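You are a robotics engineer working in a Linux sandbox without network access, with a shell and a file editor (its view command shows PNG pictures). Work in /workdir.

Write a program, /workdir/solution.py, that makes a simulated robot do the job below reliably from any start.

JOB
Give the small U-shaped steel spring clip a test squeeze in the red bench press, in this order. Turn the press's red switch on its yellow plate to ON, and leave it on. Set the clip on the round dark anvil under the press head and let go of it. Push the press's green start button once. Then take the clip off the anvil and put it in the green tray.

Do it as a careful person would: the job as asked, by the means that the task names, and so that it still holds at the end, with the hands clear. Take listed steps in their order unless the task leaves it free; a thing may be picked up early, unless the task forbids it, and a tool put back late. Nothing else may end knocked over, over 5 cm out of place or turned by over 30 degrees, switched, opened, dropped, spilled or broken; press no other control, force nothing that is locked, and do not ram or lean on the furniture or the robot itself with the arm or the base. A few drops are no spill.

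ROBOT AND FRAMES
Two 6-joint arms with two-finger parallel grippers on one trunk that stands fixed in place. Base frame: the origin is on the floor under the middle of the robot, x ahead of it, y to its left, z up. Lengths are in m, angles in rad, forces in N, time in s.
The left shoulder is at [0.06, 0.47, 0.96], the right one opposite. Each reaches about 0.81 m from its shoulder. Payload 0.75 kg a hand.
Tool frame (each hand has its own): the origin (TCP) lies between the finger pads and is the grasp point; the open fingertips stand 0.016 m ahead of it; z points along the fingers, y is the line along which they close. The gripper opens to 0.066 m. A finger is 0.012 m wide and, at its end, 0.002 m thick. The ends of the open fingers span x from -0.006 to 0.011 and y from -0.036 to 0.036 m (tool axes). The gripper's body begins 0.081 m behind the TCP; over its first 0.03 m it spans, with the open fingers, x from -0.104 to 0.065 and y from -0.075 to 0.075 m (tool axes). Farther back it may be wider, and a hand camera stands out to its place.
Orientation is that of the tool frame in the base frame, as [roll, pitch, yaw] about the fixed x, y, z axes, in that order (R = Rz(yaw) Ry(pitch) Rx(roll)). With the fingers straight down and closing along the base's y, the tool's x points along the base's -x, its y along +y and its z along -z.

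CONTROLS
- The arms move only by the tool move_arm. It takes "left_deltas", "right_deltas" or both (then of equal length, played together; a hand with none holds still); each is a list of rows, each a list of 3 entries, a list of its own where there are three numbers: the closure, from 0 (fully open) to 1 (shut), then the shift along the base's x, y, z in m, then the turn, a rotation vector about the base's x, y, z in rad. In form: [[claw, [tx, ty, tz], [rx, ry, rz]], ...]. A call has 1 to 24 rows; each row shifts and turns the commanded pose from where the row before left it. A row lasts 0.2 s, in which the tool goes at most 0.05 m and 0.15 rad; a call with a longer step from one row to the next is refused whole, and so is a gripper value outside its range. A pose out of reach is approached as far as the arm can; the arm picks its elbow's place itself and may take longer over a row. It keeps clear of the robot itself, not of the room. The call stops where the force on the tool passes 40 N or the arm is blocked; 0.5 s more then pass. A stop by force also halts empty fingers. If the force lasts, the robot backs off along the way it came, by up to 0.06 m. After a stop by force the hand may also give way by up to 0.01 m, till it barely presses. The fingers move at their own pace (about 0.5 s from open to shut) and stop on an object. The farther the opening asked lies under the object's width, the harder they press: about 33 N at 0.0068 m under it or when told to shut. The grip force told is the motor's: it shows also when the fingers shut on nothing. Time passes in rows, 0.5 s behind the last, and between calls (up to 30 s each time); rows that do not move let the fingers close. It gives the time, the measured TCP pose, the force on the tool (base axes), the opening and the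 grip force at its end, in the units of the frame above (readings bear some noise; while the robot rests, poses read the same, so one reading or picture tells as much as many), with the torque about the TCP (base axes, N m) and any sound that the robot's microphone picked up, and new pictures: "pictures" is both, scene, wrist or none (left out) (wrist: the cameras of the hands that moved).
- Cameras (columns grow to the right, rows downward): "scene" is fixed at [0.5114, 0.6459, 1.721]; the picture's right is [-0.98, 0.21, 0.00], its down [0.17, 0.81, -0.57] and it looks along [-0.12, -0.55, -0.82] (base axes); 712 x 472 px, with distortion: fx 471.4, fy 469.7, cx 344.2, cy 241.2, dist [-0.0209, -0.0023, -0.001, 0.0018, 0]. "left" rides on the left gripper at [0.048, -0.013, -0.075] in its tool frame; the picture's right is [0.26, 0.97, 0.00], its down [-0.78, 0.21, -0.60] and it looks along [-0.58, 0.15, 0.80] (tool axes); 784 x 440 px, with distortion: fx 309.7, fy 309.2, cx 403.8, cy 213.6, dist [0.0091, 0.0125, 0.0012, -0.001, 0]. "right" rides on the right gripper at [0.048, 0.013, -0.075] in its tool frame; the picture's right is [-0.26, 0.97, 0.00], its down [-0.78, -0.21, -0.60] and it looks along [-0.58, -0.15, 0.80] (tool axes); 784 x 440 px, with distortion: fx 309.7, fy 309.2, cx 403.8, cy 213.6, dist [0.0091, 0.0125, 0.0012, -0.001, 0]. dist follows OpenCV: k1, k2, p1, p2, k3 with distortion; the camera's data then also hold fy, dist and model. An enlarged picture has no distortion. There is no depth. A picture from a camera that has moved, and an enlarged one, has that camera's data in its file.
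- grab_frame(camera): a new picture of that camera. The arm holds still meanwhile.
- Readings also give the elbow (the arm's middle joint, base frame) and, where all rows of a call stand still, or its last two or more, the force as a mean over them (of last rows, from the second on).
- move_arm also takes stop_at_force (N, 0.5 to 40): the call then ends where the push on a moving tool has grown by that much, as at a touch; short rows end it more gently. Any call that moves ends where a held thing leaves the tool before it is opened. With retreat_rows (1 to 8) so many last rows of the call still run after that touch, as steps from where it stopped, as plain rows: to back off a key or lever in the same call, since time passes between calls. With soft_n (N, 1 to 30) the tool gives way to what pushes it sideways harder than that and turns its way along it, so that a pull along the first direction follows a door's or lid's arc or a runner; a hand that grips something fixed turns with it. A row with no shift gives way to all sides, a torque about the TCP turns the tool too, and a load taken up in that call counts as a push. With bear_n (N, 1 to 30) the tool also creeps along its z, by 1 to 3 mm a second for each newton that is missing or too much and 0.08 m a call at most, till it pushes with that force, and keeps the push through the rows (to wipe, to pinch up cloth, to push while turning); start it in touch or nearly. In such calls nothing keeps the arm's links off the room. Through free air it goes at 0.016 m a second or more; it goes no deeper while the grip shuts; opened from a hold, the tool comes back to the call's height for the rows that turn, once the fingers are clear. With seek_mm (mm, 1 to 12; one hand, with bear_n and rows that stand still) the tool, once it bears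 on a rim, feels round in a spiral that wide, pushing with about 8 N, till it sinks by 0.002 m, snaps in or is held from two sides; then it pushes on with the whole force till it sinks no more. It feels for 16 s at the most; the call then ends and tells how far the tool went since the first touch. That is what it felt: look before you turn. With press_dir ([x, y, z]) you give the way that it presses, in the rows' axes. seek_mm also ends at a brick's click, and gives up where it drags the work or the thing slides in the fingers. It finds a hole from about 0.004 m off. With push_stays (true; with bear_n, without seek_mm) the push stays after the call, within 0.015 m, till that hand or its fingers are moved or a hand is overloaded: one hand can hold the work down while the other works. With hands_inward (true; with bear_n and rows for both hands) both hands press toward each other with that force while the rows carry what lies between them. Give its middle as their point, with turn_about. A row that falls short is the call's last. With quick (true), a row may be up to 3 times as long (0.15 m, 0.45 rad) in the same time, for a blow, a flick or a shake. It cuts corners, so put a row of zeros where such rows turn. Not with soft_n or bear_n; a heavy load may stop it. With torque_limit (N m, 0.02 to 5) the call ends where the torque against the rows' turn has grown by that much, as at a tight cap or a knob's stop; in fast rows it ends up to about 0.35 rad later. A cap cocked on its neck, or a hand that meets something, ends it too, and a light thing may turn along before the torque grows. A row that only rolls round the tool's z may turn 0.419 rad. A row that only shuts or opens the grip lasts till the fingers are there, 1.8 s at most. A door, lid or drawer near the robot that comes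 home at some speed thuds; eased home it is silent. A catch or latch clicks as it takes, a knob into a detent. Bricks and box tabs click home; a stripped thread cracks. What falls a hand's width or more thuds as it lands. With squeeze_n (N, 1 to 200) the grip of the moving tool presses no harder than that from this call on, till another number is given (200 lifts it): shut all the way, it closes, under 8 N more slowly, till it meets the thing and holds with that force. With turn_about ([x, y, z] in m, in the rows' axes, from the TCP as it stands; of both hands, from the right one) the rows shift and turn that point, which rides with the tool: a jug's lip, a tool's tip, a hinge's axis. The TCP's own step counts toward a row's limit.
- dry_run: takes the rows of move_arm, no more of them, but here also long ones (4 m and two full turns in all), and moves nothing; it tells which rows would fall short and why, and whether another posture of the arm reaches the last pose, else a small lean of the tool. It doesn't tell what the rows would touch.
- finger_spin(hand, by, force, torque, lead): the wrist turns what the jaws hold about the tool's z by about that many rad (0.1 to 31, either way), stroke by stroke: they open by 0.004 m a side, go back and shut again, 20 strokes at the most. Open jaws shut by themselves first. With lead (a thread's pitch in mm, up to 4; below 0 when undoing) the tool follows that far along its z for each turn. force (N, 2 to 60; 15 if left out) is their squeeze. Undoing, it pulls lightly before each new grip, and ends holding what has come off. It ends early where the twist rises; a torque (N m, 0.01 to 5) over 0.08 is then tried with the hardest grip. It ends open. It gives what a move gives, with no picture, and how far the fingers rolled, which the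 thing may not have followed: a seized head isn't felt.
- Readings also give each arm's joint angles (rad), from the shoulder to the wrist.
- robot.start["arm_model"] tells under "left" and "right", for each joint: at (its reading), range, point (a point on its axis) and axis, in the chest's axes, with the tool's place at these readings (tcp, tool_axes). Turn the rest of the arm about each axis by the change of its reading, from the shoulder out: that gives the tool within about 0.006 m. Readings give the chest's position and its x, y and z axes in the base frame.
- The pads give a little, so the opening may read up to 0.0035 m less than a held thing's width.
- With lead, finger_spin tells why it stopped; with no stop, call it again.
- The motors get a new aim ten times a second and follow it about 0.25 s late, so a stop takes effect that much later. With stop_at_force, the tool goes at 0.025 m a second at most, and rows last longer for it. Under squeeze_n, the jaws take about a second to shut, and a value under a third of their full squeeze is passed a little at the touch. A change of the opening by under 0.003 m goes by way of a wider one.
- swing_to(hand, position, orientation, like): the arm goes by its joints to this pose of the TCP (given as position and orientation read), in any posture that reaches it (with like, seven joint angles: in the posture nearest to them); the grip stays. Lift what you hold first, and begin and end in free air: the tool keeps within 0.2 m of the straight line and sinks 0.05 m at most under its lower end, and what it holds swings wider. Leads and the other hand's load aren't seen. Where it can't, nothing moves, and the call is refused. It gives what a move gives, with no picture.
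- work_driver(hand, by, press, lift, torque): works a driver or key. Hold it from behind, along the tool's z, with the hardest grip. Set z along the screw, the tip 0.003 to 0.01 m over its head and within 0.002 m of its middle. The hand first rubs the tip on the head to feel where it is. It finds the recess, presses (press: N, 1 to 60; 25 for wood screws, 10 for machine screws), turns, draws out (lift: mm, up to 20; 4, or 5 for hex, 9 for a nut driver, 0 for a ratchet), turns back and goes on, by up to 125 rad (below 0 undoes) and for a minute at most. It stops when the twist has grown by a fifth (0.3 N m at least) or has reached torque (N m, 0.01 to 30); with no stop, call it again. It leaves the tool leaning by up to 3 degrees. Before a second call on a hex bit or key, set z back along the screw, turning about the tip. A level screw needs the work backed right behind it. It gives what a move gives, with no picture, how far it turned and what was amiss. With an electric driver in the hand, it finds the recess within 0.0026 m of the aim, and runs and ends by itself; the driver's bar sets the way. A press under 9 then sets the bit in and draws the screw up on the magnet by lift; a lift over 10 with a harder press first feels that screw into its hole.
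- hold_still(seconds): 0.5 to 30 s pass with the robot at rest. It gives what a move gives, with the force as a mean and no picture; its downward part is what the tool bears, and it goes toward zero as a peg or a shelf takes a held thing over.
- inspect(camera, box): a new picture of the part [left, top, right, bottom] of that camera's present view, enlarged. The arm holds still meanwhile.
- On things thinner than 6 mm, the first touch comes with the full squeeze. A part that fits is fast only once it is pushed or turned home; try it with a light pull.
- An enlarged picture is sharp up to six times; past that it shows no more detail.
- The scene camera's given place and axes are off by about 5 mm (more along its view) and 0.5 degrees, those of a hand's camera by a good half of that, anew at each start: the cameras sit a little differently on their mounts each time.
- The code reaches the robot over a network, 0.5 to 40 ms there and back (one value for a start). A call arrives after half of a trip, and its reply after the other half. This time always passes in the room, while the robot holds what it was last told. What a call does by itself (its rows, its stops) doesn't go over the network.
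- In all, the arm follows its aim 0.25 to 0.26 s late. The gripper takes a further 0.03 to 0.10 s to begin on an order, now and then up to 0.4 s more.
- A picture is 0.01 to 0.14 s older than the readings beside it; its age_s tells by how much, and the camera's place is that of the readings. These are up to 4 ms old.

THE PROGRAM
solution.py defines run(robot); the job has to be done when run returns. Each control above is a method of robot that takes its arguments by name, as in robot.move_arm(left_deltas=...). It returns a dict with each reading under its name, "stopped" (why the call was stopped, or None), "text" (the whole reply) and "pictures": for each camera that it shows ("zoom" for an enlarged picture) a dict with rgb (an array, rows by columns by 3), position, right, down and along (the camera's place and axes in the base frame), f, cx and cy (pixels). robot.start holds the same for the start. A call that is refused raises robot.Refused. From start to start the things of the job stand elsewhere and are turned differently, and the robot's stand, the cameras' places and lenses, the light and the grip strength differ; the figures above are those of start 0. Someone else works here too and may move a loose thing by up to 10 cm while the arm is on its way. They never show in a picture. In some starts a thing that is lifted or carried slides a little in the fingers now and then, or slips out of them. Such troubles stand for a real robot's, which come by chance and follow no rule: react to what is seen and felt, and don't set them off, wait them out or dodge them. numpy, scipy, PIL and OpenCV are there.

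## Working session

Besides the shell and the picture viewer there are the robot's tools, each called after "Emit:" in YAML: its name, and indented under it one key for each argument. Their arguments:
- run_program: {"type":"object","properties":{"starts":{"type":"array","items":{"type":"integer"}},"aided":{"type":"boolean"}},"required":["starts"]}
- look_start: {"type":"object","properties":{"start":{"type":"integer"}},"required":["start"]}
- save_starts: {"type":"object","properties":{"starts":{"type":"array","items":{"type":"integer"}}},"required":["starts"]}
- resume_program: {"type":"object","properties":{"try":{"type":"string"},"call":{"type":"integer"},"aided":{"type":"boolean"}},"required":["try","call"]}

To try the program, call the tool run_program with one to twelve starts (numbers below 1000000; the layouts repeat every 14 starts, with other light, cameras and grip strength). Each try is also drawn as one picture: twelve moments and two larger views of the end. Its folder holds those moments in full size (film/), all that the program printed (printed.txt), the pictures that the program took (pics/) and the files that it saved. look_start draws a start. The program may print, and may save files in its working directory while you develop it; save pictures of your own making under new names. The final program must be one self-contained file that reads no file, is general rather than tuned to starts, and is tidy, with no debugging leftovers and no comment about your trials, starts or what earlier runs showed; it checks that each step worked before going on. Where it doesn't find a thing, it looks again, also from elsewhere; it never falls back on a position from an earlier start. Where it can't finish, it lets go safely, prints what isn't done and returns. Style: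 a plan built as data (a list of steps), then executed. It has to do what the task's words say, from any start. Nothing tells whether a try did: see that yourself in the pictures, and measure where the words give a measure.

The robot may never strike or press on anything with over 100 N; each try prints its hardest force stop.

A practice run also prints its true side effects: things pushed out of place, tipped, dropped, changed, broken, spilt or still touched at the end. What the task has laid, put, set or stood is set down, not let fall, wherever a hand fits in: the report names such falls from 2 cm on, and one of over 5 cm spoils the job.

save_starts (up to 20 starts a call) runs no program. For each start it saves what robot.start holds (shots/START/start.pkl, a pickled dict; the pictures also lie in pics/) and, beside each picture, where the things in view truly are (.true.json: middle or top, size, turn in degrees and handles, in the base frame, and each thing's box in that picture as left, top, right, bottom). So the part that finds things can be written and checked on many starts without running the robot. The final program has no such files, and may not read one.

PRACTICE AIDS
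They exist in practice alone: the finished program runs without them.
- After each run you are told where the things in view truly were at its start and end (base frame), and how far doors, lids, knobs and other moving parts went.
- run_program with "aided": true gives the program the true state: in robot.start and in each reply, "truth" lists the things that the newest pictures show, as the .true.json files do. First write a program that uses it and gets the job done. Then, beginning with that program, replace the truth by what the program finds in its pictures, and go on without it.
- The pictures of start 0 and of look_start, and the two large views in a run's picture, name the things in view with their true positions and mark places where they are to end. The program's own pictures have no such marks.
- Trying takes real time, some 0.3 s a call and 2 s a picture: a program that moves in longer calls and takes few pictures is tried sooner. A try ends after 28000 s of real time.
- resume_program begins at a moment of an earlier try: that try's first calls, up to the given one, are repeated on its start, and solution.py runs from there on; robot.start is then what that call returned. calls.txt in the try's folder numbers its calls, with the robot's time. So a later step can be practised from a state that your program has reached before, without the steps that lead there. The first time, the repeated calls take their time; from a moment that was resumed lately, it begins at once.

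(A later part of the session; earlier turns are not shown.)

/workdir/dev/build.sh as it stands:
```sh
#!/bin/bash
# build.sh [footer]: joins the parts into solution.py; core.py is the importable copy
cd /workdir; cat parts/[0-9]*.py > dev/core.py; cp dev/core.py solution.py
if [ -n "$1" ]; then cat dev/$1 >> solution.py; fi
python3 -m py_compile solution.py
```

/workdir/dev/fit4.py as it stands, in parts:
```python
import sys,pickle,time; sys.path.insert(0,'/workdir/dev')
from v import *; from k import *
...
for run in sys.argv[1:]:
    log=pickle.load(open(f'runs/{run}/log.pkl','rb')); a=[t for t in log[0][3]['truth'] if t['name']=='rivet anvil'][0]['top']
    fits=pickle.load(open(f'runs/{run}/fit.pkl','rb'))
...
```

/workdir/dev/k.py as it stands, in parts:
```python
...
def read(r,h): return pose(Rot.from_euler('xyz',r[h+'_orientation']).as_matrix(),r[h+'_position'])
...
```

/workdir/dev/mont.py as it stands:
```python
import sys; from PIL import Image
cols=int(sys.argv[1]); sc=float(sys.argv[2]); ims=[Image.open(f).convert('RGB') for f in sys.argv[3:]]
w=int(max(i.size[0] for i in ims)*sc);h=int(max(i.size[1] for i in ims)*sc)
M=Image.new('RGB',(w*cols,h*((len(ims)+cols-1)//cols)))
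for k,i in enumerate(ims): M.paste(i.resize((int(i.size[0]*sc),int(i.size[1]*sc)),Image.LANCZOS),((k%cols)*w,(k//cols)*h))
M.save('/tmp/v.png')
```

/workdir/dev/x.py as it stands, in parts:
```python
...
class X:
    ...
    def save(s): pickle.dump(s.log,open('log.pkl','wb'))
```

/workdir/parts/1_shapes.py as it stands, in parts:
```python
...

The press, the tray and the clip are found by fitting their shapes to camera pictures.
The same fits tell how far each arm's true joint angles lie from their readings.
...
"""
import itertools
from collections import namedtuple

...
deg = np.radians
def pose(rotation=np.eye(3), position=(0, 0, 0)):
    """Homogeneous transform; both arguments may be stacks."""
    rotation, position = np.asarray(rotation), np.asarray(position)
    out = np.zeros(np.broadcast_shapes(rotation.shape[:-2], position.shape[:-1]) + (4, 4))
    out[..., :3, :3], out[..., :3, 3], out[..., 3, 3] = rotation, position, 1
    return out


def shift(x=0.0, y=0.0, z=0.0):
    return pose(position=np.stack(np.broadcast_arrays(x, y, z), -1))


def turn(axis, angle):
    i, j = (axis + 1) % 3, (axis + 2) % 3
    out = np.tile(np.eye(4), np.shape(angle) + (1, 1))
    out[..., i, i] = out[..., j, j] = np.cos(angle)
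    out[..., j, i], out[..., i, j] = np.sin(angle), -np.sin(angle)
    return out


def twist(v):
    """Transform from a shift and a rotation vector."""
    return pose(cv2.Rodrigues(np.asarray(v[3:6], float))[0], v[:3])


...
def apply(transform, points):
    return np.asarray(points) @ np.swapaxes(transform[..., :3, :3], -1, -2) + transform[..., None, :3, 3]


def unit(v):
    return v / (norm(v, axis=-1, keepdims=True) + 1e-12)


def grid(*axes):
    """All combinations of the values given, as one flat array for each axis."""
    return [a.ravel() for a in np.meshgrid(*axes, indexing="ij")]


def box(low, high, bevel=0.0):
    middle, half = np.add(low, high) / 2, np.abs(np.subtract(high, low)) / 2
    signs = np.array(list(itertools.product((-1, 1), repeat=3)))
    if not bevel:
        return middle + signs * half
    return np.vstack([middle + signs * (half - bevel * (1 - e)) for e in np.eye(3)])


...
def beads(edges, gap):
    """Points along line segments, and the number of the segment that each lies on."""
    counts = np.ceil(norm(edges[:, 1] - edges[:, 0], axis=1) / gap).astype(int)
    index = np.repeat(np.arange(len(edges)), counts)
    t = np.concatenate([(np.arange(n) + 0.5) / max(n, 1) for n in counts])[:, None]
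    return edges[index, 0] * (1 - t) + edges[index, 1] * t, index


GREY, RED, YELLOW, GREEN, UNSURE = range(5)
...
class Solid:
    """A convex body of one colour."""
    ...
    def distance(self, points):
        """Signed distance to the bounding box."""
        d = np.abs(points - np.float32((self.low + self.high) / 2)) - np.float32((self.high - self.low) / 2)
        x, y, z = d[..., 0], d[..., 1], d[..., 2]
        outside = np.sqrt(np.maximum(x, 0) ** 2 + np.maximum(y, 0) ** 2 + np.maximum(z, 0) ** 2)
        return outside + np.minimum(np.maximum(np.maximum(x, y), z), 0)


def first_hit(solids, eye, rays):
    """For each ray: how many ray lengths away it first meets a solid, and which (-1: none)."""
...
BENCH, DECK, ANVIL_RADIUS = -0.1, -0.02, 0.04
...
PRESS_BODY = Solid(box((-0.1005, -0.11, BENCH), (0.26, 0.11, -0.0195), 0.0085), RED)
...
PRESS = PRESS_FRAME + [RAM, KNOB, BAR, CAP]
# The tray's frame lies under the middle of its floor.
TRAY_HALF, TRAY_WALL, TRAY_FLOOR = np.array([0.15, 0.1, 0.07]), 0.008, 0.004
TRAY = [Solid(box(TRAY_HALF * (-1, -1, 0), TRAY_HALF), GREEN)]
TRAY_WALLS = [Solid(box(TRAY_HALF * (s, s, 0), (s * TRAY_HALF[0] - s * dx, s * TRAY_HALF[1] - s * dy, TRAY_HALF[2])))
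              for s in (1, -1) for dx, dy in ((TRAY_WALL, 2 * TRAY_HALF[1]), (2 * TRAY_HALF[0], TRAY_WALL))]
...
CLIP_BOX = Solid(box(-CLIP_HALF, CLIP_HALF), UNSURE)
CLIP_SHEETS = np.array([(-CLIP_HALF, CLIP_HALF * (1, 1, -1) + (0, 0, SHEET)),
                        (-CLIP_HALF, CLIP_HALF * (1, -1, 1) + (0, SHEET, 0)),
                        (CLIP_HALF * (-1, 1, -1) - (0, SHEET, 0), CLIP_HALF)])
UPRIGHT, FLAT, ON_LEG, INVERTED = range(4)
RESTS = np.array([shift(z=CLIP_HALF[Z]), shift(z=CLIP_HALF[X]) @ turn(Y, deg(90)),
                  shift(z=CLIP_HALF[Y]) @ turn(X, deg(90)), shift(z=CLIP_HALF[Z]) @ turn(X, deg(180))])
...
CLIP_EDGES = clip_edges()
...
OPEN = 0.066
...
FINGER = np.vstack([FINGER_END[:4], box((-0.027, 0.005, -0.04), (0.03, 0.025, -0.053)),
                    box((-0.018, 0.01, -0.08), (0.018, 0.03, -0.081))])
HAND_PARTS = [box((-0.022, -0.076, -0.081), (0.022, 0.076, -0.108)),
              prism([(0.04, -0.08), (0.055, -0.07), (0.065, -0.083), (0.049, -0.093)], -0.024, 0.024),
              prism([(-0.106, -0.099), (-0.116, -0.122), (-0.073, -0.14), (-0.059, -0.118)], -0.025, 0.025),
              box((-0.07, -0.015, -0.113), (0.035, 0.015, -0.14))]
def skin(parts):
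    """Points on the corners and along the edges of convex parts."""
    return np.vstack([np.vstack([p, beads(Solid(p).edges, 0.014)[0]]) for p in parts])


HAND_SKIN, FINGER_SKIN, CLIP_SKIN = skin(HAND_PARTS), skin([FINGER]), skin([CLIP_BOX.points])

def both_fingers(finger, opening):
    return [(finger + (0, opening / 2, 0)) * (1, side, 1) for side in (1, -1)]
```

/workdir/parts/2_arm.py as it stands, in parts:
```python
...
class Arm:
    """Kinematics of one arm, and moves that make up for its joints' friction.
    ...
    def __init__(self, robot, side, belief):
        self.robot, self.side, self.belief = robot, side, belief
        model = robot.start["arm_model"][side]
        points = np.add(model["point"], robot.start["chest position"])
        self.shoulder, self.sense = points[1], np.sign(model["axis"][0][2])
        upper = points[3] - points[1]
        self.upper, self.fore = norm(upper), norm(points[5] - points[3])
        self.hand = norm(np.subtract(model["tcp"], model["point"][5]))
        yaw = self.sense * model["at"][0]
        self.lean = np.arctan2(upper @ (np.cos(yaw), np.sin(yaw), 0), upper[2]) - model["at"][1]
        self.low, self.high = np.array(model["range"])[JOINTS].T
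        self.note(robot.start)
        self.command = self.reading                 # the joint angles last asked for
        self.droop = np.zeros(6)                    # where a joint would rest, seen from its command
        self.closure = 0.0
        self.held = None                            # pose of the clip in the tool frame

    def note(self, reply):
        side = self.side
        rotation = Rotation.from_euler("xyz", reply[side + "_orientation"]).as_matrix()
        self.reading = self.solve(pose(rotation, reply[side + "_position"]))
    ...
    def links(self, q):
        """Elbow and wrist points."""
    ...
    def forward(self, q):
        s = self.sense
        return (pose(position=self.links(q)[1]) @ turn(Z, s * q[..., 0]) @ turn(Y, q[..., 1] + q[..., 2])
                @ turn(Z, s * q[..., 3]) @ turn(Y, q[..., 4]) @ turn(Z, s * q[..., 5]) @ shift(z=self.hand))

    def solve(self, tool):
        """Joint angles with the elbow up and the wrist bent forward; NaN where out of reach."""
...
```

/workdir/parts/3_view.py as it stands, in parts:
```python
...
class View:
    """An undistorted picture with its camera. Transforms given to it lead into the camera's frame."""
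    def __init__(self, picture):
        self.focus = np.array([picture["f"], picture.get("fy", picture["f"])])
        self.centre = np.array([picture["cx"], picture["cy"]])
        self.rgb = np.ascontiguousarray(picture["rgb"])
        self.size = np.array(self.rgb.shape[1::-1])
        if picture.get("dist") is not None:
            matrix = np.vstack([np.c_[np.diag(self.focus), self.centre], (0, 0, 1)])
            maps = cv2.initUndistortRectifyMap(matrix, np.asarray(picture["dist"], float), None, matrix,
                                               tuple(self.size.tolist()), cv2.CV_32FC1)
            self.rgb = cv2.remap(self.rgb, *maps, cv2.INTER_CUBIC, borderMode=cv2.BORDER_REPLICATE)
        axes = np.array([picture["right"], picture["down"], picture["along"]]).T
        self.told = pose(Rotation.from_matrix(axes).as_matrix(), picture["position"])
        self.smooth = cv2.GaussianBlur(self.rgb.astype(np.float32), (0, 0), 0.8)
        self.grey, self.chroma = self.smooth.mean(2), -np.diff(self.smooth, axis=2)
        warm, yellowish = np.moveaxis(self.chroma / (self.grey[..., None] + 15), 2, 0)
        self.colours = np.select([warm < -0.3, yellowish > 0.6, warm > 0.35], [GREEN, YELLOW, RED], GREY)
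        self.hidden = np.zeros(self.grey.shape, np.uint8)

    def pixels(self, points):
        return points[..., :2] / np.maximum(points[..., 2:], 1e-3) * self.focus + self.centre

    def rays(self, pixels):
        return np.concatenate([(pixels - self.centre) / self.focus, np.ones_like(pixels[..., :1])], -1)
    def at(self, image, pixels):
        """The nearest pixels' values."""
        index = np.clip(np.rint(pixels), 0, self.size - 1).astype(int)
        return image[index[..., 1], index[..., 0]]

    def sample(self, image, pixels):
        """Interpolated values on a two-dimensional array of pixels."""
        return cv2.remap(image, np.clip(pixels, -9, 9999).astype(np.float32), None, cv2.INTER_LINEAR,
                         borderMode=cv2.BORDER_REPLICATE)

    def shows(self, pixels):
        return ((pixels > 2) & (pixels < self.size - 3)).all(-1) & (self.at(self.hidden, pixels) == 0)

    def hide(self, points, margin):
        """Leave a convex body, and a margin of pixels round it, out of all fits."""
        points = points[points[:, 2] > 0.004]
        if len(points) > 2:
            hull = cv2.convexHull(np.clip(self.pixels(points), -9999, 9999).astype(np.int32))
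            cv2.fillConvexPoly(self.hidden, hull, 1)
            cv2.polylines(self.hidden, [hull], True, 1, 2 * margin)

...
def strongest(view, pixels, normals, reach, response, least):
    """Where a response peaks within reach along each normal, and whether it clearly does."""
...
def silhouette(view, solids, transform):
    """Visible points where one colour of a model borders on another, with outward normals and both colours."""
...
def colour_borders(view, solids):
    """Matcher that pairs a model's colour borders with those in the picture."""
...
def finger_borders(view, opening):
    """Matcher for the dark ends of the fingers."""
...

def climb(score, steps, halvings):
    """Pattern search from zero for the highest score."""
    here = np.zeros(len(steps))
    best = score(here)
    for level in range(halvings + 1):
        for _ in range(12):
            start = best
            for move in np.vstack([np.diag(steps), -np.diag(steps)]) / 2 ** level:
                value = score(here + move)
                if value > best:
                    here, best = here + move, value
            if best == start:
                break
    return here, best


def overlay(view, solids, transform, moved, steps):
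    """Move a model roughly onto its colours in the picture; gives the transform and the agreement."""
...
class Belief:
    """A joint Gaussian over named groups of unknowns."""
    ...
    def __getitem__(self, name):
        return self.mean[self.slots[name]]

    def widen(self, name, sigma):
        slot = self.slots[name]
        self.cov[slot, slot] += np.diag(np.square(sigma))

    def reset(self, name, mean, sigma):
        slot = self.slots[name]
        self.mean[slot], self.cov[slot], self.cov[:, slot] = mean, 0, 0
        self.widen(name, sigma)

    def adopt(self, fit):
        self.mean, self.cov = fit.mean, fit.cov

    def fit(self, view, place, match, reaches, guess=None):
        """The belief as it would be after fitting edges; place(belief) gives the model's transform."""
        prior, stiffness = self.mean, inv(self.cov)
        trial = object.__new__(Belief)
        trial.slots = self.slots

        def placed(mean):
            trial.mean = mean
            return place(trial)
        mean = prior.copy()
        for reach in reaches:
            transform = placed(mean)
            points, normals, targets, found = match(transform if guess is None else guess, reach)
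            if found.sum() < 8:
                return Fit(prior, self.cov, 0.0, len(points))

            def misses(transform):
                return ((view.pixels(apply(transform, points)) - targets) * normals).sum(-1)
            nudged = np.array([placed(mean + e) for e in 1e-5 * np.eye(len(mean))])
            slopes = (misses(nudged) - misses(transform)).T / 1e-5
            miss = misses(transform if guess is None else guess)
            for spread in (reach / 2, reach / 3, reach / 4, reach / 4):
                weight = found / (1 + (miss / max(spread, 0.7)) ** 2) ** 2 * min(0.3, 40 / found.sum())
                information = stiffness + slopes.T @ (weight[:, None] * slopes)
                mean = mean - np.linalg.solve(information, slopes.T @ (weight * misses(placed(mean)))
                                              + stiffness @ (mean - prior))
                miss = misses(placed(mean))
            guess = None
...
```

View /tmp/v.png

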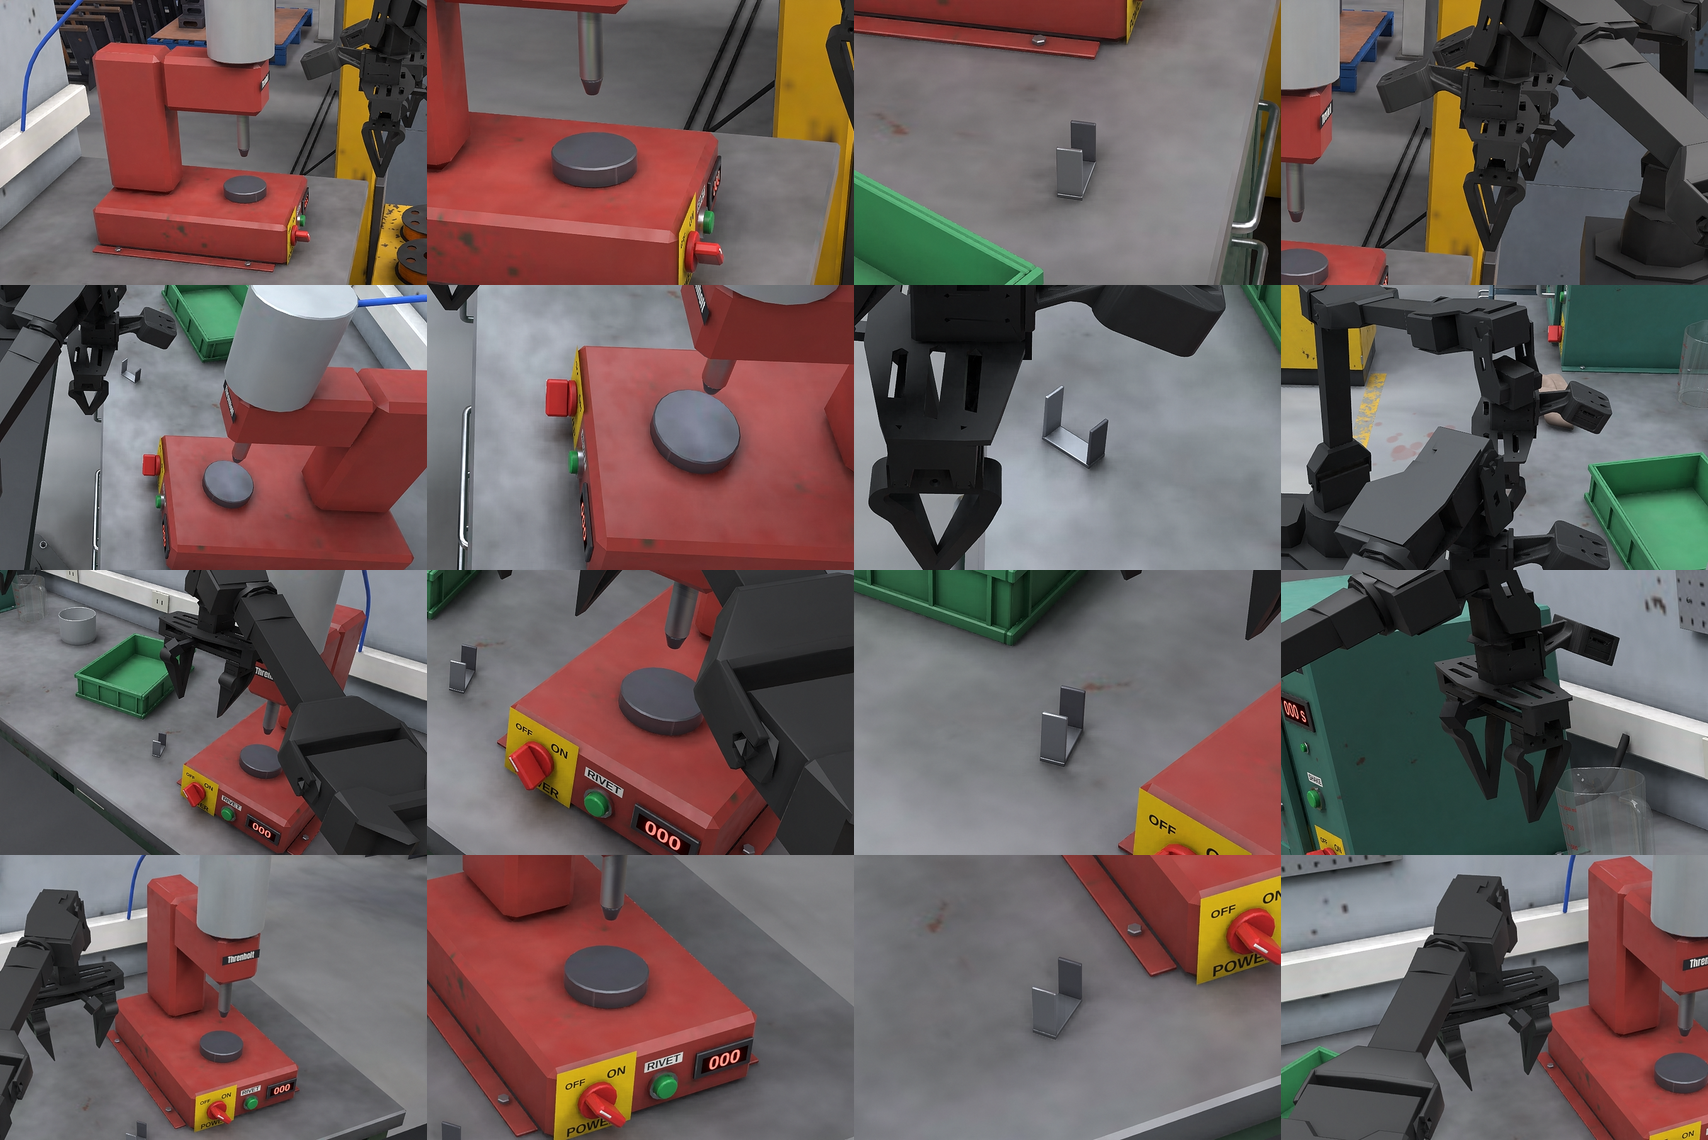

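```bash
cd /workdir; python3 - <<'E'
import re
p='parts/1_shapes.py'; s=open(p).read()
s=s.replace('''    return pose(cv2.Rodrigues(np.asarray(v[3:6], float))[0], v[:3])''','''    v = np.array(v, float)
    return pose(Rotation.from_rotvec(v[..., 3:]).as_matrix(), v[..., :3])''')
s=s.replace('''HAND_SKIN, FINGER_SKIN, CLIP_SKIN = skin(HAND_PARTS), skin([FINGER]), skin([CLIP_BOX.points])''','''HAND_SKIN, FINGER_SKIN, CLIP_SKIN = skin(HAND_PARTS), skin([FINGER]), beads(CLIP_EDGES, 0.02)[0]''')
s=s.replace("0.014)[0]]) for p in parts])","0.025)[0]]) for p in parts])")
open(p,'w').write(s)
p='parts/2_arm.py'; s=open(p).read()
s=s.replace('''        self.held = None                            # pose of the clip in the tool frame
''','''        self.held = None                            # pose of the clip in the tool frame
        self.lens = inv(View(robot.start["pictures"][side]).told) @ self.forward(self.reading)
        self.lens_error, self.finger_pictures = np.eye(4), []
        self.last_look = None                       # joint angles at the last picture
''')
open(p,'w').write(s)
p='parts/3_view.py'; s=open(p).read()
s=s.replace("        return self.mean[self.slots[name]]","        return self.mean[..., self.slots[name]]")
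s=s.replace('''            nudged = np.array([placed(mean + e) for e in 1e-5 * np.eye(len(mean))])
            slopes = (misses(nudged) - misses(transform)).T / 1e-5''','''            slopes = (misses(placed(mean + 1e-5 * np.eye(len(mean)))) - misses(transform)).T / 1e-5''')
s=s.replace('''def climb(score, steps, halvings):''','''def clip_outline(view, transform, gap):
    """Visible points on the clip's edges, with their pixels and the edges' normals in the picture."""
    points, index = beads(CLIP_EDGES, gap)
    rays = inv(transform)[:3, 3] - points + 1e-12
    t = (CLIP_SHEETS[:, :, None] + np.array([1e-5, -1e-5])[:, None, None] - points) / rays
    free = ~(np.maximum(t.min(1).max(-1), 0) < t.max(1).min(-1)).any(0)
    along = unit(CLIP_EDGES[:, 1] - CLIP_EDGES[:, 0])[index]
    free &= np.abs((along * unit(rays)).sum(1)) < 0.95
    return points[free], *view.normals(transform, points[free], along[free])


def clip_borders(view):
    """Matcher for the clip's edges, which may be lighter or darker than what lies behind them."""
    def match(transform, reach):
        points, pixels, normals = clip_outline(view, transform, 0.003)
        keep = view.shows(pixels)
        points, pixels, normals = points[keep], pixels[keep], normals[keep]
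        if not len(points):
            return points, normals, pixels, np.zeros(0, bool)

        def response(track):
            slope = view.sample(view.slope, track)
            return np.sqrt(np.maximum(sharpness(slope, normals[:, None]), 0))
        return points, normals, *strongest(view, pixels, normals, reach, response, np.sqrt(view.grain))
    return match


def sharpness(slope, normal):
    """How much steeper a picture is across an edge than along it."""
    across = slope[..., 0] * normal[..., 0] + slope[..., 1] * normal[..., 1]
    along = slope[..., 0] * normal[..., 1] - slope[..., 1] * normal[..., 0]
    return np.abs(across) - 1.5 * np.abs(along)


def edge_maps(view, slack):
    """For eight directions: where an edge lies within some pixels, less what chance would give."""
    maps = []
    for angle in np.arange(8) * np.pi / 8:
        edge = np.clip(sharpness(view.slope, np.array([np.cos(angle), np.sin(angle)], np.float32))
                       / view.grain - 0.7, 0, 2) * (view.hidden == 0) / 2
        edge = cv2.blur(edge.astype(np.float32), (3, 3))
        near = cv2.dilate(edge, np.ones((int(slack) + 1,) * 2))
        near = cv2.GaussianBlur(near, (0, 0), slack / 2)
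        near -= 0.7 * cv2.blur(near, (int(20 * slack),) * 2)
        maps.append(np.pad(near[1:-1, 1:-1], 1))
    return np.array(maps)


def clip_scores(view, maps, transforms, offsets):
    """How well the clip's edges lie on the picture's, for each transform shifted by each offset."""
    scores = []
    for transform in transforms:
        points, _, normals = clip_outline(view, transform, 0.008)
        direction = np.rint(np.arctan2(normals[:, 1], normals[:, 0]) * 8 / np.pi).astype(int) % 8
        pixels = view.pixels(apply(transform, points) + offsets[:, None])
        index = np.clip(np.rint(pixels), 0, view.size - 1).astype(int)
        scores.append(maps[direction, index[..., 1], index[..., 0]].mean(1))
    return np.array(scores)


def climb(score, steps, halvings):''')
s=s.replace('''        self.hidden = np.zeros(self.grey.shape, np.uint8)
''','''        self.hidden = np.zeros(self.grey.shape, np.uint8)
        slopes = np.stack([cv2.Sobel(self.smooth, cv2.CV_32F, i, 1 - i) / 8 for i in (1, 0)], -1)
        steepest = norm(slopes, axis=3).argmax(2)[..., None, None]
        self.slope = np.take_along_axis(slopes, steepest, 2)[:, :, 0]
        self.grain = max(1.0, 2.2 * np.percentile(norm(self.slope, axis=2), 35))
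''')
open(p,'w').write(s)
E
cat > parts/4_cell.py <<'E'
# ---------------------------------------------------------------- what is where

USUAL_BENCH_HEIGHT = 0.86
JOINT_ERRORS = deg([1.5, 1, 1, 3, 1.5, 2])
JOINT_DRIFT = deg([0.3, 0.4, 0.4, 0.6, 0.5, 0.5])       # between two far-apart postures
SCENE_ERRORS = [0.004, 0.004, 0.007, 0.007, 0.007, 0.007]
LENS_ERRORS = [0.002, 0.002, 0.002, 0.004, 0.004, 0.004]
LOOSE = [0.03, 0.03, 0.3]                               # a place and an angle that are about to be fitted
WIDE, NARROW = (14, 10, 7, 5, 4, 3, 3), (6, 4, 3, 2, 2)  # pixels searched round each edge, pass by pass
SHAPES = {"press": (PRESS, RED), "tray": (TRAY, GREEN)}
TILE = 0.06


class Cell:
    """Where the things and the hands are, kept up to date from pictures."""

    def __init__(self, robot):
        self.robot = robot
        self.belief = Belief(left=JOINT_ERRORS, right=JOINT_ERRORS, scene=SCENE_ERRORS,
                             bench=[1], press=LOOSE, tray=LOOSE, clip=LOOSE)
        self.belief.reset("bench", USUAL_BENCH_HEIGHT, [0.006])
        self.arms = [Arm(robot, side, self.belief) for side in ("left", "right")]
        self.scene = View(robot.start["pictures"]["scene"])
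        self.known = set()                      # the things whose place is known
        self.rest, self.support = UPRIGHT, 0.0  # how the clip lies, and how far above the bench

    @property
    def bench(self):
        return self.belief["bench"][0]

    def frame(self, name, belief=None):
        belief = belief or self.belief
        x, y, yaw = np.moveaxis(belief[name], -1, 0)
        base = shift(x, y, belief["bench"][..., 0]) @ turn(Z, yaw)
        return base @ {"press": shift(z=-BENCH), "tray": np.eye(4), "clip": shift(z=self.support) @ RESTS[self.rest]}[name]

    def local(self, name, points):
        return apply(inv(self.frame(name)), points)

    def ground(self, points):
        """Height above the bench of what lies under each point."""
        press, tray = self.local("press", points)[:, :2], self.local("tray", points)[:, :2]
        return np.select([norm(press, axis=1) < ANVIL_RADIUS,
                          ((press > PRESS_BODY.low[:2]) & (press < PRESS_BODY.high[:2])).all(1),
                          (np.abs(tray) < TRAY_HALF[:2]).all(1) & ("tray" in self.known)],
                         [-BENCH, DECK - BENCH, TRAY_FLOOR], 0.0)

    def gaps(self, points, spare=()):
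        """Distance from each point to the nearest known thing, up to 0.1."""
        gap = np.minimum(points[..., 2] - self.bench, 0.1)
        for name, solids in (("press", PRESS), ("tray", TRAY_WALLS), ("clip", [CLIP_BOX])):
            solids = [s for s in solids if s not in spare]
            if name in self.known and solids:
                local = self.local(name, points).astype(np.float32)
                near = Solid(box(np.min([s.low for s in solids], 0), np.max([s.high for s in solids], 0))
                             ).distance(local) < gap
                gap[near] = np.minimum(gap[near], np.min([s.distance(local[near]) for s in solids], 0))
        return gap

    # Pictures. view.eye(belief) is the camera's pose.

    def scene_view(self, middle=None, radius=0.0):
        """A picture from the fixed camera with the arms left out; enlarged round a point, if one is given."""
        if middle is None:
            picture = self.robot.grab_frame(camera="scene")["pictures"]["scene"]
        else:
            seen = apply(inv(self.scene.told), [middle])[0]
            half = max(radius * self.scene.focus[0] / max(seen[2], 0.1), 45) * np.array([1.2, 0.9])
            low, high = (np.clip(self.scene.pixels(seen) + s * half, 0, self.scene.size - 1) for s in (-1, 1))
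            if (high - low).min() < 40:
                return None
            picture = self.robot.inspect(camera="scene", box=[int(v) for v in (*low, *high)])["pictures"]["zoom"]
        view = View(picture)
        view.eye = lambda belief: view.told @ twist(belief["scene"])
        into = inv(view.eye(self.belief))
        for arm in self.arms:
            joints = np.array([arm.shoulder - (0, 0, 0.12), arm.shoulder, *arm.links(arm.joints),
                               (arm.tool @ shift(z=-0.12))[:3, 3]])
            limbs = [np.vstack([box(p - 0.035, p + 0.035) for p in pair]) for pair in zip(joints, joints[1:])]
            for part in limbs + [apply(arm.tool, p) for p in HAND_PARTS + both_fingers(FINGER, arm.opening)]:
                view.hide(apply(into, part), int(0.012 * view.focus[0]))
        return view

    def hand_view(self, arm):
        """A picture from a hand's camera with the fingers left out."""
        view = View(self.robot.grab_frame(camera=arm.side)["pictures"][arm.side])
        reading = arm.reading = arm.solve(view.told @ arm.lens)
        if arm.last_look is not None:
            self.belief.widen(arm.side, JOINT_DRIFT * np.clip(norm(reading - arm.last_look), 0.2, 1))
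        arm.last_look = reading
        if arm.opening > OPEN - 0.001:
            self.adjust_lens(arm, view)
        view.tool = arm.lens_error @ arm.lens
        view.eye = lambda belief: arm.forward(reading + belief[arm.side]) @ inv(view.tool)
        for finger in both_fingers(FINGER, arm.opening):
            view.hide(apply(view.tool, finger), 6)
        return view

    def adjust_lens(self, arm, view):
        """Find how the camera sits on the hand from the open fingers, seen against their lightest backgrounds."""
        arm.finger_pictures = arm.finger_pictures[-5:] + [view.grey]
        merged = copy.copy(view)
        merged.grey = np.percentile(arm.finger_pictures, 75, axis=0).astype(np.float32)
        fit = Belief(lens=LENS_ERRORS).fit(merged, lambda b: twist(b["lens"]) @ arm.lens,
                                           finger_borders(merged, arm.opening), (25, 20) + WIDE)
        if fit.share > 0.45:
            arm.lens_error = twist(fit.mean)

    def placer(self, view, name):
        return lambda belief: inv(view.eye(belief)) @ self.frame(name, belief)

    # The press and the tray

    def find(self, view, name):
        """Search a picture for the press or the tray by its colour, and fit it."""
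        solids, colour = SHAPES[name]
        middle = np.mean([s.points.mean(0) for s in solids if s.colour == colour], 0)
        mask = cv2.morphologyEx((view.colours == colour).astype(np.uint8), cv2.MORPH_OPEN, np.ones((5, 5)))
        _, _, stats, centres = cv2.connectedComponentsWithStats(mask)
        eye, height = view.eye(self.belief), self.frame(name)[2, 3]
        guesses = []
        for blob in np.argsort(-stats[1:, 4])[:3] + 1:
            ray = eye[:3, :3] @ view.rays(centres[blob])
            if stats[blob, 4] > 400 and ray[2] < -0.05:
                spot = eye[:3, 3] + ray * (height + middle[2] - eye[2, 3]) / ray[2]
                for yaw in deg([-20, 20] if name == "press" else [0, 45, 90, 135]):
                    start = inv(eye) @ pose(position=spot) @ turn(Z, yaw) @ pose(position=-middle)
                    guesses.append(overlay(view, solids, start, sliding(middle), (0.04, 0.04, 0.2)))
        fits = []
        for transform, _ in sorted(guesses, key=lambda g: -g[1])[:3]:
            belief = self.belief.restarted(name, flat(eye @ transform), LOOSE)
            fits.append(belief.fit(view, self.placer(view, name), colour_borders(view, solids), WIDE))
        fits = [f for f in fits if f.share > 0.5 and f.count > 30]
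        if fits:
            self.belief.adopt(max(fits, key=lambda f: f.share * f.count ** 0.5))
            self.known.add(name)
        return bool(fits)

    def sight_press(self, view):
        """Correct a hand's place from the press in its picture."""
        place = self.placer(view, "press")
        start = place(self.belief)
        swivelled = overlay(view, PRESS, start, lambda t, v: twist((0, 0, 0, *v)) @ t, (0.04, 0.04, 0.04))[0]
        fits = [self.belief.fit(view, place, colour_borders(view, PRESS), WIDE, guess) for guess in (None, swivelled)]
        fit = max(fits, key=lambda f: f.share)
        good = fit.share > 0.5 and fit.count > 30
        if good:
            self.belief.adopt(fit)
        return good

    # The clip

    def spot_clip(self, view, middle, radius, rests=range(len(RESTS))):
        """Search a picture for the clip, lying near a point in one of some ways, and fit it."""
        eye = view.eye(self.belief)
        maps = edge_maps(view, 0.0025 * view.focus[0] / norm(middle - eye[:3, 3]))
        rest, yaw = grid(rests, deg(np.arange(0, 360, 12)))
        rest, yaw = (a[(yaw < np.pi) | np.isin(rest, (FLAT, ON_LEG))] for a in (rest, yaw))
        spots = self.open_spots(view, middle, radius, maps)
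        tiles = np.unique(np.floor((spots - middle) / TILE + 0.5), axis=0, return_inverse=True)[1].ravel()
        guesses = []
        for tile in set(tiles):
            group = spots[tiles == tile]
            transforms = inv(eye) @ pose(position=group.mean(0)) @ turn(Z, yaw) @ RESTS[rest]
            scores = clip_scores(view, maps, transforms, (group - group.mean(0)) @ eye[:3, :3])
            guesses += [(scores[i].max(), rest[i], group[scores[i].argmax()], yaw[i])
                        for i in np.argsort(-scores.max(1))[:4]]
        before, fits = (self.rest, self.support), []
        for _, self.rest, spot, angle in sorted(guesses, key=lambda g: -g[0])[:8]:
            self.support = spot[2] - self.bench
            belief = self.belief.restarted("clip", (*spot[:2], angle), LOOSE)
            fit = belief.fit(view, self.placer(view, "clip"), clip_borders(view), NARROW)
            fits.append((fit.share * fit.count / (fit.count + 10), fit, self.rest, self.support))
        quality, fit, self.rest, self.support = max(fits, key=lambda f: f[0], default=(0, None, *before))
        self.quality = quality
        if quality < 0.5:
            self.rest, self.support = before
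            return False
        self.belief.adopt(fit)
        self.known.add("clip")
        return True

    def open_spots(self, view, middle, radius, maps):
        """Points near a middle where the clip could lie, in sight and with edges round them."""
        steps = np.arange(-radius, radius + 0.001, 0.003)
        spots = np.stack(grid(middle[0] + steps, middle[1] + steps, [self.bench]), -1)
        spots[:, 2] += self.ground(spots)
        eye, centres = view.eye(self.belief), spots + (0, 0, 0.015)
        seen = apply(inv(eye), centres)
        size = int(0.03 * view.focus[0] / norm(middle - eye[:3, 3])) + 1
        busy = view.at(cv2.blur(maps.max(0), (size, size)), view.pixels(seen)) > 0.1
        keep = busy & (seen[:, 2] > 0.04) & view.shows(view.pixels(seen)) & (self.gaps(centres, [CLIP_BOX]) > 0.006)
        spots, tops = spots[keep], centres[keep] + (0, 0, 0.01)
        for name, solids in (("press", PRESS), ("tray", TRAY_WALLS)):
            start = self.local(name, [eye[:3, 3]])[0]
            keep = first_hit(solids, start, self.local(name, tops) - start)[0] > 1
            spots, tops = spots[keep], tops[keep]
        return spots


def sliding(middle):
    """Moves of a model on the bench: two shifts, and a turn about its middle."""
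    return lambda t, v: t @ pose(position=middle + (v[0], v[1], 0)) @ turn(Z, v[2]) @ pose(position=-middle)


def flat(transform):
    return transform[0, 3], transform[1, 3], np.arctan2(transform[1, 0], transform[0, 0])


E
python3 - <<'E'
p='/workdir/parts/3_view.py'; s=open(p).read()
s=s.replace('''    def reset(self, name, mean, sigma):
        slot = self.slots[name]
        self.mean[slot], self.cov[slot], self.cov[:, slot] = mean, 0, 0
        self.widen(name, sigma)
''','''    def reset(self, name, mean, sigma):
        slot = self.slots[name]
        self.mean[slot], self.cov[slot], self.cov[:, slot] = mean, 0, 0
        self.widen(name, sigma)

    def restarted(self, name, mean, sigma):
        """A copy in which one group begins anew."""
        other = copy.deepcopy(self)
        other.reset(name, mean, sigma)
        return other
''')
s=s.replace('''        trial = object.__new__(Belief)
        trial.slots = self.slots
''','''        trial = copy.copy(self)
''')
open(p,'w').write(s)
p='/workdir/parts/1_shapes.py'; s=open(p).read()
s=s.replace("import itertools\n","import copy\nimport itertools\n")
open(p,'w').write(s)
E
dev/build.sh
cat > dev/t1.py <<'E'
import sys,pickle,json,time; sys.path.insert(0,'/workdir/dev')
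from core import *
import core
np.set_printoptions(precision=1,suppress=True,linewidth=170)
class R:
    def __init__(s,start): s.start=start
    def grab_frame(s,camera): return s.start
def truth(i): return {t['name']:t for t in json.load(open(f'shots/{i}/pics/000_scene.true.json'))['things']}
if __name__=='__main__':
  for i in (map(int,sys.argv[1:]) if len(sys.argv)>1 else range(20)):
    c=Cell(R(pickle.load(open(f'shots/{i}/start.pkl','rb')))); T=truth(i); v=c.scene_view(); out=[]
    ad=c.belief.adopt
    def adopt(f): out.append('%.2f/%d'%(f.share,f.count)); ad(f)
    c.belief.adopt=adopt
    t=time.time(); a=c.find(v,'press'); t1=time.time(); b=c.find(v,'tray'); t2=time.time()
    P=c.frame('press'); Tr=c.frame('tray')
    print(i,a,b,out,'press',(P[:3,3]-T['rivet anvil']['top'])*1e3 if 'rivet anvil' in T else None,'%.1f'%np.degrees(c.belief['press'][2]),
      'tray',(Tr[:2,3]-T['kit tray']['top'][:2])*1e3,'%.1f'%((np.degrees(c.belief['tray'][2])-T['kit tray']['yaw']+90)%180-90),'t %.1f %.1f'%(t1-t,t2-t1))
E
python3 dev/t1.py
```

```text
0 True False ['0.98/234'] press [-1.3 -6.2  1.6] 0.4 tray [-636. -287.] 79.0 t 1.2 0.8
1 True False ['0.97/222'] press [8.4 3.  0.3] 0.1 tray [-565. -517.] 57.0 t 1.2 0.5
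2 True True ['0.95/221', '0.52/77'] press [-2.4 16.7 -1.9] 0.4 tray [-0.7 35. ] 0.1 t 1.1 1.1
3 True True ['0.97/223', '0.71/108'] press [10.  -8.9 -0.3] 0.4 tray [15.8 -0.9] 0.9 t 1.2 0.6Traceback (most recent call last):
  File "/workdir/dev/t1.py", line 18, in <module>
    'tray',(Tr[:2,3]-T['kit tray']['top'][:2])*1e3,'%.1f'%((np.degrees(c.belief['tray'][2])-T['kit tray']['yaw']+90)%180-90),'t %.1f %.1f'%(t1-t,t2-t1))
                     ~~~~~~~~~~~~~^^^^^^^
KeyError: 'top'
```

```bash
cd /workdir; cat > dev/t2.py <<'E'
from t1 import *
from PIL import Image
for i in range(20):
    T=truth(i); print(i,{k:v for k,v in T.get('kit tray',{}).items() if k!='name'})
ims=[]
for i in (0,5,8,13,17,19):
    c=Cell(R(pickle.load(open(f'shots/{i}/start.pkl','rb')))); T=truth(i); v=c.scene_view(); c.find(v,'press')
    t=T['kit tray']; F=inv(v.eye(c.belief))@shift(*t['top'][:2],0.86)@turn(Z,deg(t['yaw']))
    P,px,*_=silhouette(v,TRAY,F); m=px.mean(0); im=cv2.resize(v.rgb,None,fx=3,fy=3,interpolation=cv2.INTER_CUBIC)
    for u in px: cv2.circle(im,tuple(((u+.5)*3-.5).round().astype(int)),1,(255,0,255),-1)
    a=(m*3).astype(int); Image.fromarray(im).crop((a[0]-380,a[1]-320,a[0]+380,a[1]+320)).save(f'/tmp/a{i}.png'); ims.append(f'/tmp/a{i}.png')
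import os; os.system('python3 dev/mont.py 3 0.75 '+' '.join(ims))
E
python3 dev/t2.py
```

```text
0 {'top': [0.636, 0.287, 0.864], 'size': [0.284, 0.184], 'yaw': 101.0}
1 {'top': [0.565, 0.517, 0.864], 'size': [0.284, 0.184], 'yaw': -57.0}
2 {'top': [0.608, 0.451, 0.864], 'size': [0.284, 0.184], 'yaw': 104.0}
3 {'top': [0.725, 0.442, 0.864], 'size': [0.284, 0.184], 'yaw': -122.0}
4 {'centre': [0.576, 0.252, 0.895], 'size': [0.3, 0.2, 0.07], 'yaw': -167.0, 'tilt': 0, 'foot_top_z': [0.86, 0.93], 'box': [128, 280, 346, 466]}
5 {'top': [0.77, 0.347, 0.864], 'size': [0.284, 0.184], 'yaw': -114.0}
6 {'top': [0.719, 0.298, 0.864], 'size': [0.284, 0.184], 'yaw': -138.0}
7 {'top': [0.631, 0.297, 0.864], 'size': [0.284, 0.184], 'yaw': 175.0}
8 {'top': [0.604, 0.487, 0.864], 'size': [0.284, 0.184], 'yaw': -116.0}
9 {'top': [0.737, 0.316, 0.864], 'size': [0.284, 0.184], 'yaw': 146.0}
10 {'top': [0.757, 0.294, 0.864], 'size': [0.284, 0.184], 'yaw': -54.0}
11 {'top': [0.773, 0.32, 0.864], 'size': [0.284, 0.184], 'yaw': 0.0}
12 {'centre': [0.544, 0.201, 0.895], 'size': [0.3, 0.2, 0.07], 'yaw': 51.0, 'tilt': 0, 'foot_top_z': [0.86, 0.93], 'box': [139, 238, 349, 448]}
13 {'top': [0.64, 0.369, 0.864], 'size': [0.284, 0.184], 'yaw': 97.0}
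14 {'top': [0.636, 0.287, 0.864], 'size': [0.284, 0.184], 'yaw': 101.0}
15 {'centre': [0.565, 0.517, 0.895], 'size': [0.3, 0.2, 0.07], 'yaw': -57.0, 'tilt': 0, 'foot_top_z': [0.86, 0.93], 'box': [38, 210, 170, 348]}
16 {'top': [0.608, 0.451, 0.864], 'size': [0.284, 0.184], 'yaw': 104.0}
17 {'top': [0.725, 0.442, 0.864], 'size': [0.284, 0.184], 'yaw': -122.0}
18 {'centre': [0.576, 0.252, 0.895], 'size': [0.3, 0.2, 0.07], 'yaw': -167.0, 'tilt': 0, 'foot_top_z': [0.86, 0.93], 'box': [278, 160, 431, 267]}
19 {'top': [0.77, 0.347, 0.864], 'size': [0.284, 0.184], 'yaw': -114.0}
```

View /tmp/v.png

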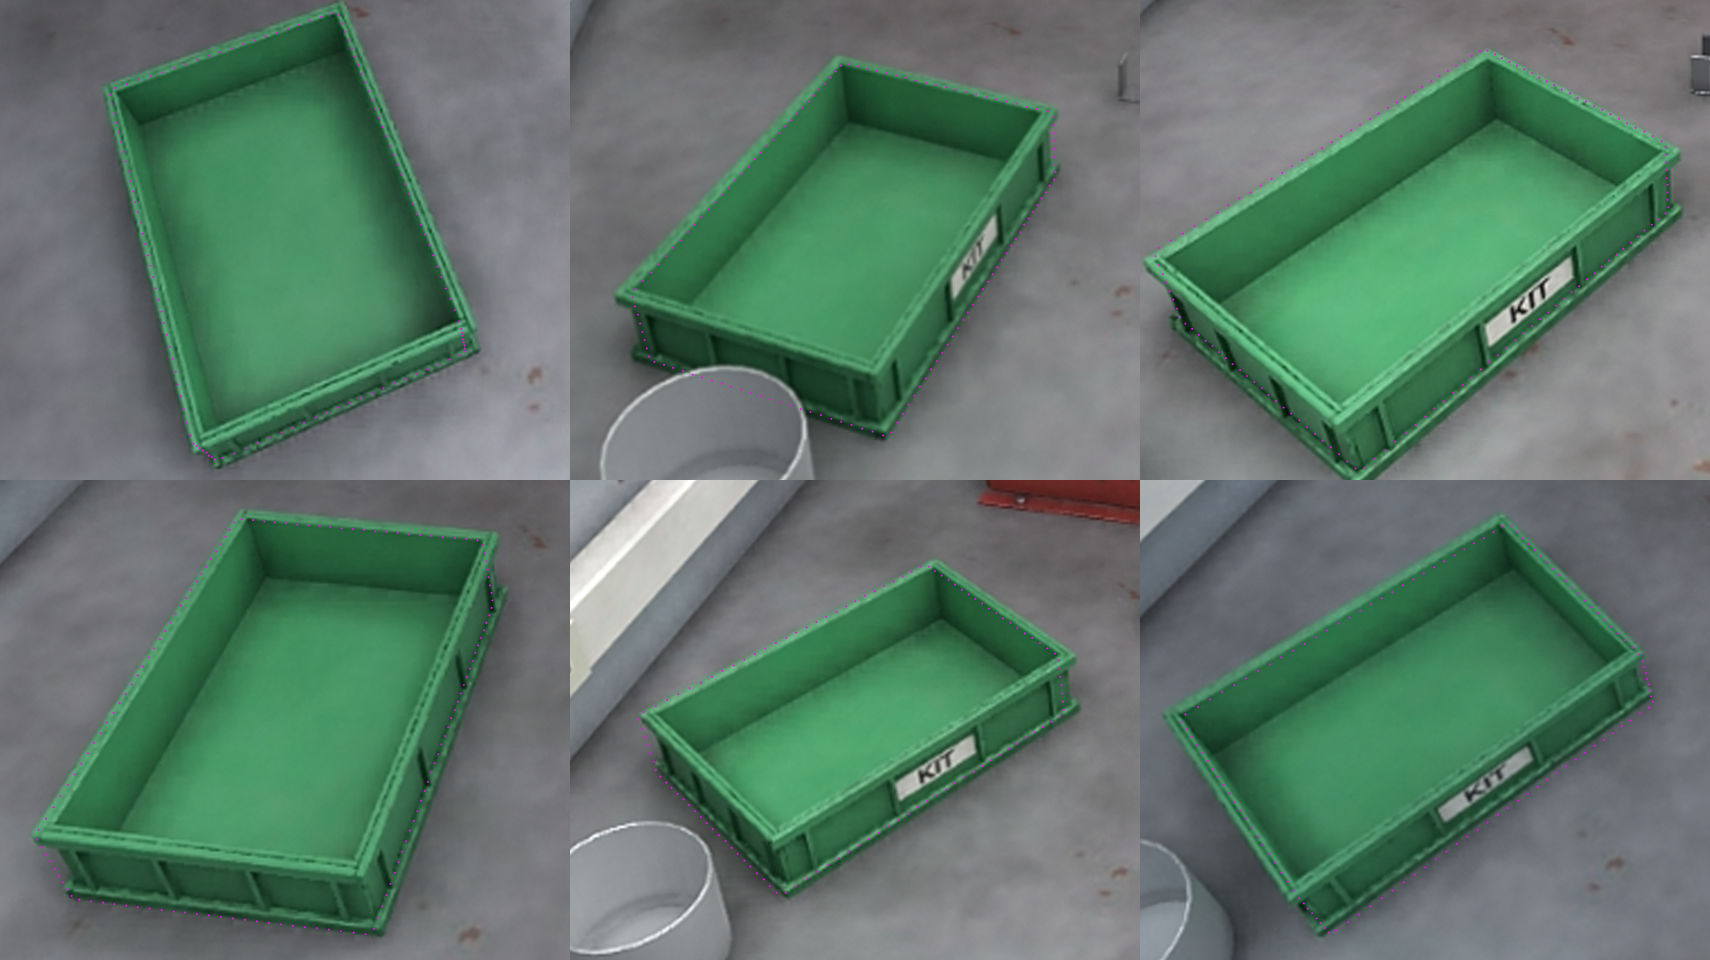

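```bash
cd /workdir; cat > dev/t2.py <<'E'
from t1 import *
D=[]
for i in range(20):
    c=Cell(R(pickle.load(open(f'shots/{i}/start.pkl','rb')))); T=truth(i); v=c.scene_view(); c.find(v,'press')
    t=T['kit tray']; p=t.get('top') or t['centre']
    c.belief.reset('tray',(p[0],p[1],deg(t['yaw'])),[0.001,0.001,0.01])
    if 'rivet anvil' in T:
        c.belief.reset('press',(*T['rivet anvil']['top'][:2],0),[0.0005,0.0005,0.001]); c.belief.reset('bench',0.86,[0.0003]); c.belief.reset('scene',0,SCENE_ERRORS)
        c.belief.adopt(c.belief.fit(v,c.placer(v,'press'),colour_borders(v,PRESS),WIDE)); D.append((c,v))
def model(r,f,h,b): return [Solid(box((-.15-b,-.1-b,0),(.15+b,.1+b,0.065)),GREEN),Solid(box((-.15-r,-.1-r,h-0.008),(.15+r,.1+r,h)),GREEN),Solid(box((-.15-f,-.1-f,0),(.15+f,.1+f,0.006)),GREEN)]
def sc(x):
    M=model(*(x+[.005,.004,.07,0])); return np.mean([c.belief.fit(v,c.placer(v,'tray'),colour_borders(v,M),(8,5,3,3)).share for c,v in D])
x,b=climb(sc,np.array([.002]*4),1); print((x+[.005,.004,.07,0])*1e3,b,sc(x*0))
E
time python3 dev/t2.py
```

```text
[ 5.  5. 70.  1.] 0.9303215431563421 0.9264190987478891
real	1m2.353s
user	1m12.851s
sys	0m3.386s
```

```bash
cd /workdir; python3 - <<'E'
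p='parts/1_shapes.py'; s=open(p).read()
s=s.replace('''TRAY_HALF, TRAY_WALL, TRAY_FLOOR = np.array([0.15, 0.1, 0.07]), 0.008, 0.004
TRAY = [Solid(box(TRAY_HALF * (-1, -1, 0), TRAY_HALF), GREEN)]''','''TRAY_HALF, TRAY_WALL, TRAY_FLOOR = np.array([0.155, 0.105, 0.07]), 0.011, 0.004
TRAY = [Solid(box((-0.151, -0.101, 0), (0.151, 0.101, 0.065)), GREEN),
        Solid(box((-0.155, -0.105, 0.062), TRAY_HALF), GREEN),                              # rim
        Solid(box((-0.155, -0.105, 0), (0.155, 0.105, 0.006)), GREEN)]                      # foot''')
open(p,'w').write(s)
p='dev/t1.py'; s=open(p).read()
s=s.replace("T['kit tray']['top'][:2]","(T['kit tray'].get('top') or T['kit tray']['centre'])[:2]")
s=s.replace("""'t %.1f %.1f'%(t1-t,t2-t1))""","""'t %.1f %.1f'%(t1-t,t2-t1))""")
open(p,'w').write(s)
E
dev/build.sh; export OMP_NUM_THREADS=1; python3 dev/t1.py
```

```text
0 True True ['0.98/234', '0.99/123'] press [-1.9 -7.4  3.5] 0.5 tray [-3.9 -3. ] 0.7 t 1.1 0.7
1 True True ['0.97/222', '0.99/87'] press [5.6 3.9 0.5] 0.2 tray [5.6 6. ] 0.4 t 1.0 0.6
2 True True ['0.95/221', '0.77/84'] press [-2.  13.  -2.2] 0.4 tray [-4.3 20.6] 0.7 t 1.1 1.2
3 True True ['0.97/223', '0.99/110'] press [ 8.7 -9.6  2. ] 0.6 tray [ 4.5 -4.5] 0.9 t 1.1 0.7
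4 True True ['0.94/235', '0.99/116'] press [ -2.7 -12.1  -1.2] 0.0 tray [-1.  -8.6] -0.0 t 1.0 0.7
5 True True ['0.93/229', '0.88/136'] press [ 2.6 -6.9  1.8] 0.0 tray [ 3.7 -3.4] 0.1 t 1.8 0.7
6 True True ['0.96/244', '0.98/117'] press [11.  -6.9  0. ] 0.7 tray [ 8.2 -2.8] 1.0 t 1.0 0.7
7 True True ['0.95/240', '0.96/133'] press [ 6.2 -8.1 -1.1] 0.2 tray [ 4.4 -4.9] -0.1 t 1.0 0.7
8 True True ['0.92/264', '0.97/143'] press [-1.3  0.3 -0.9] 0.3 tray [-3.5  4.6] -0.2 t 1.8 0.7
9 True True ['0.98/236', '0.98/115'] press [-0.  -7.4 -5.1] 0.1 tray [ 1.1 -5.5] -0.2 t 1.1 0.7
10 True True ['0.95/216', '0.97/121'] press [ 2.2 -2.6 -2.3] 0.2 tray [1.  0.6] 0.0 t 0.8 0.6
11 True False ['0.95/283'] press [ 4.3  5.5 -0.2] -0.0 tray [-773. -320.] 0.0 t 2.1 0.9
12 True True ['0.96/253', '0.98/129'] press [  4.5 -14.    3.3] -0.0 tray [ 3.8 -9.7] 0.6 t 0.9 0.5
13 True True ['0.94/278', '0.96/143'] press [ -5.1 -10.3  -0.3] -0.3 tray [-2.3 -7.4] -0.2 t 0.9 0.7
14 True True ['0.97/220', '0.98/94'] press [-8.1 -0.1 -0. ] -0.3 tray [-4.1 -0.3] -0.1 t 0.8 0.6
15 True True ['0.97/271', '0.95/61'] press [4.2 5.9 1.1] 0.2 tray [3.5 8.5] 0.5 t 1.0 0.6
16 True False ['0.96/221'] press [ 6.6  7.9 -1.5] -0.2 tray [-608. -451.] 76.0 t 2.0 1.2
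17 True True ['0.93/245', '0.97/118'] press [-10.7  -7.8  -2.4] -0.6 tray [-4.7 -8. ] -0.0 t 1.0 0.7
18 True True ['1.00/122', '0.97/76'] press [-2.7  2.3 -1.4] 0.0 tray [-2.   4.5] -0.1 t 2.3 0.9
19 True True ['0.93/280', '0.98/122'] press [14.5 -7.9  0.2] 0.2 tray [ 9.9 -3.8] 0.7 t 1.1 0.7
```

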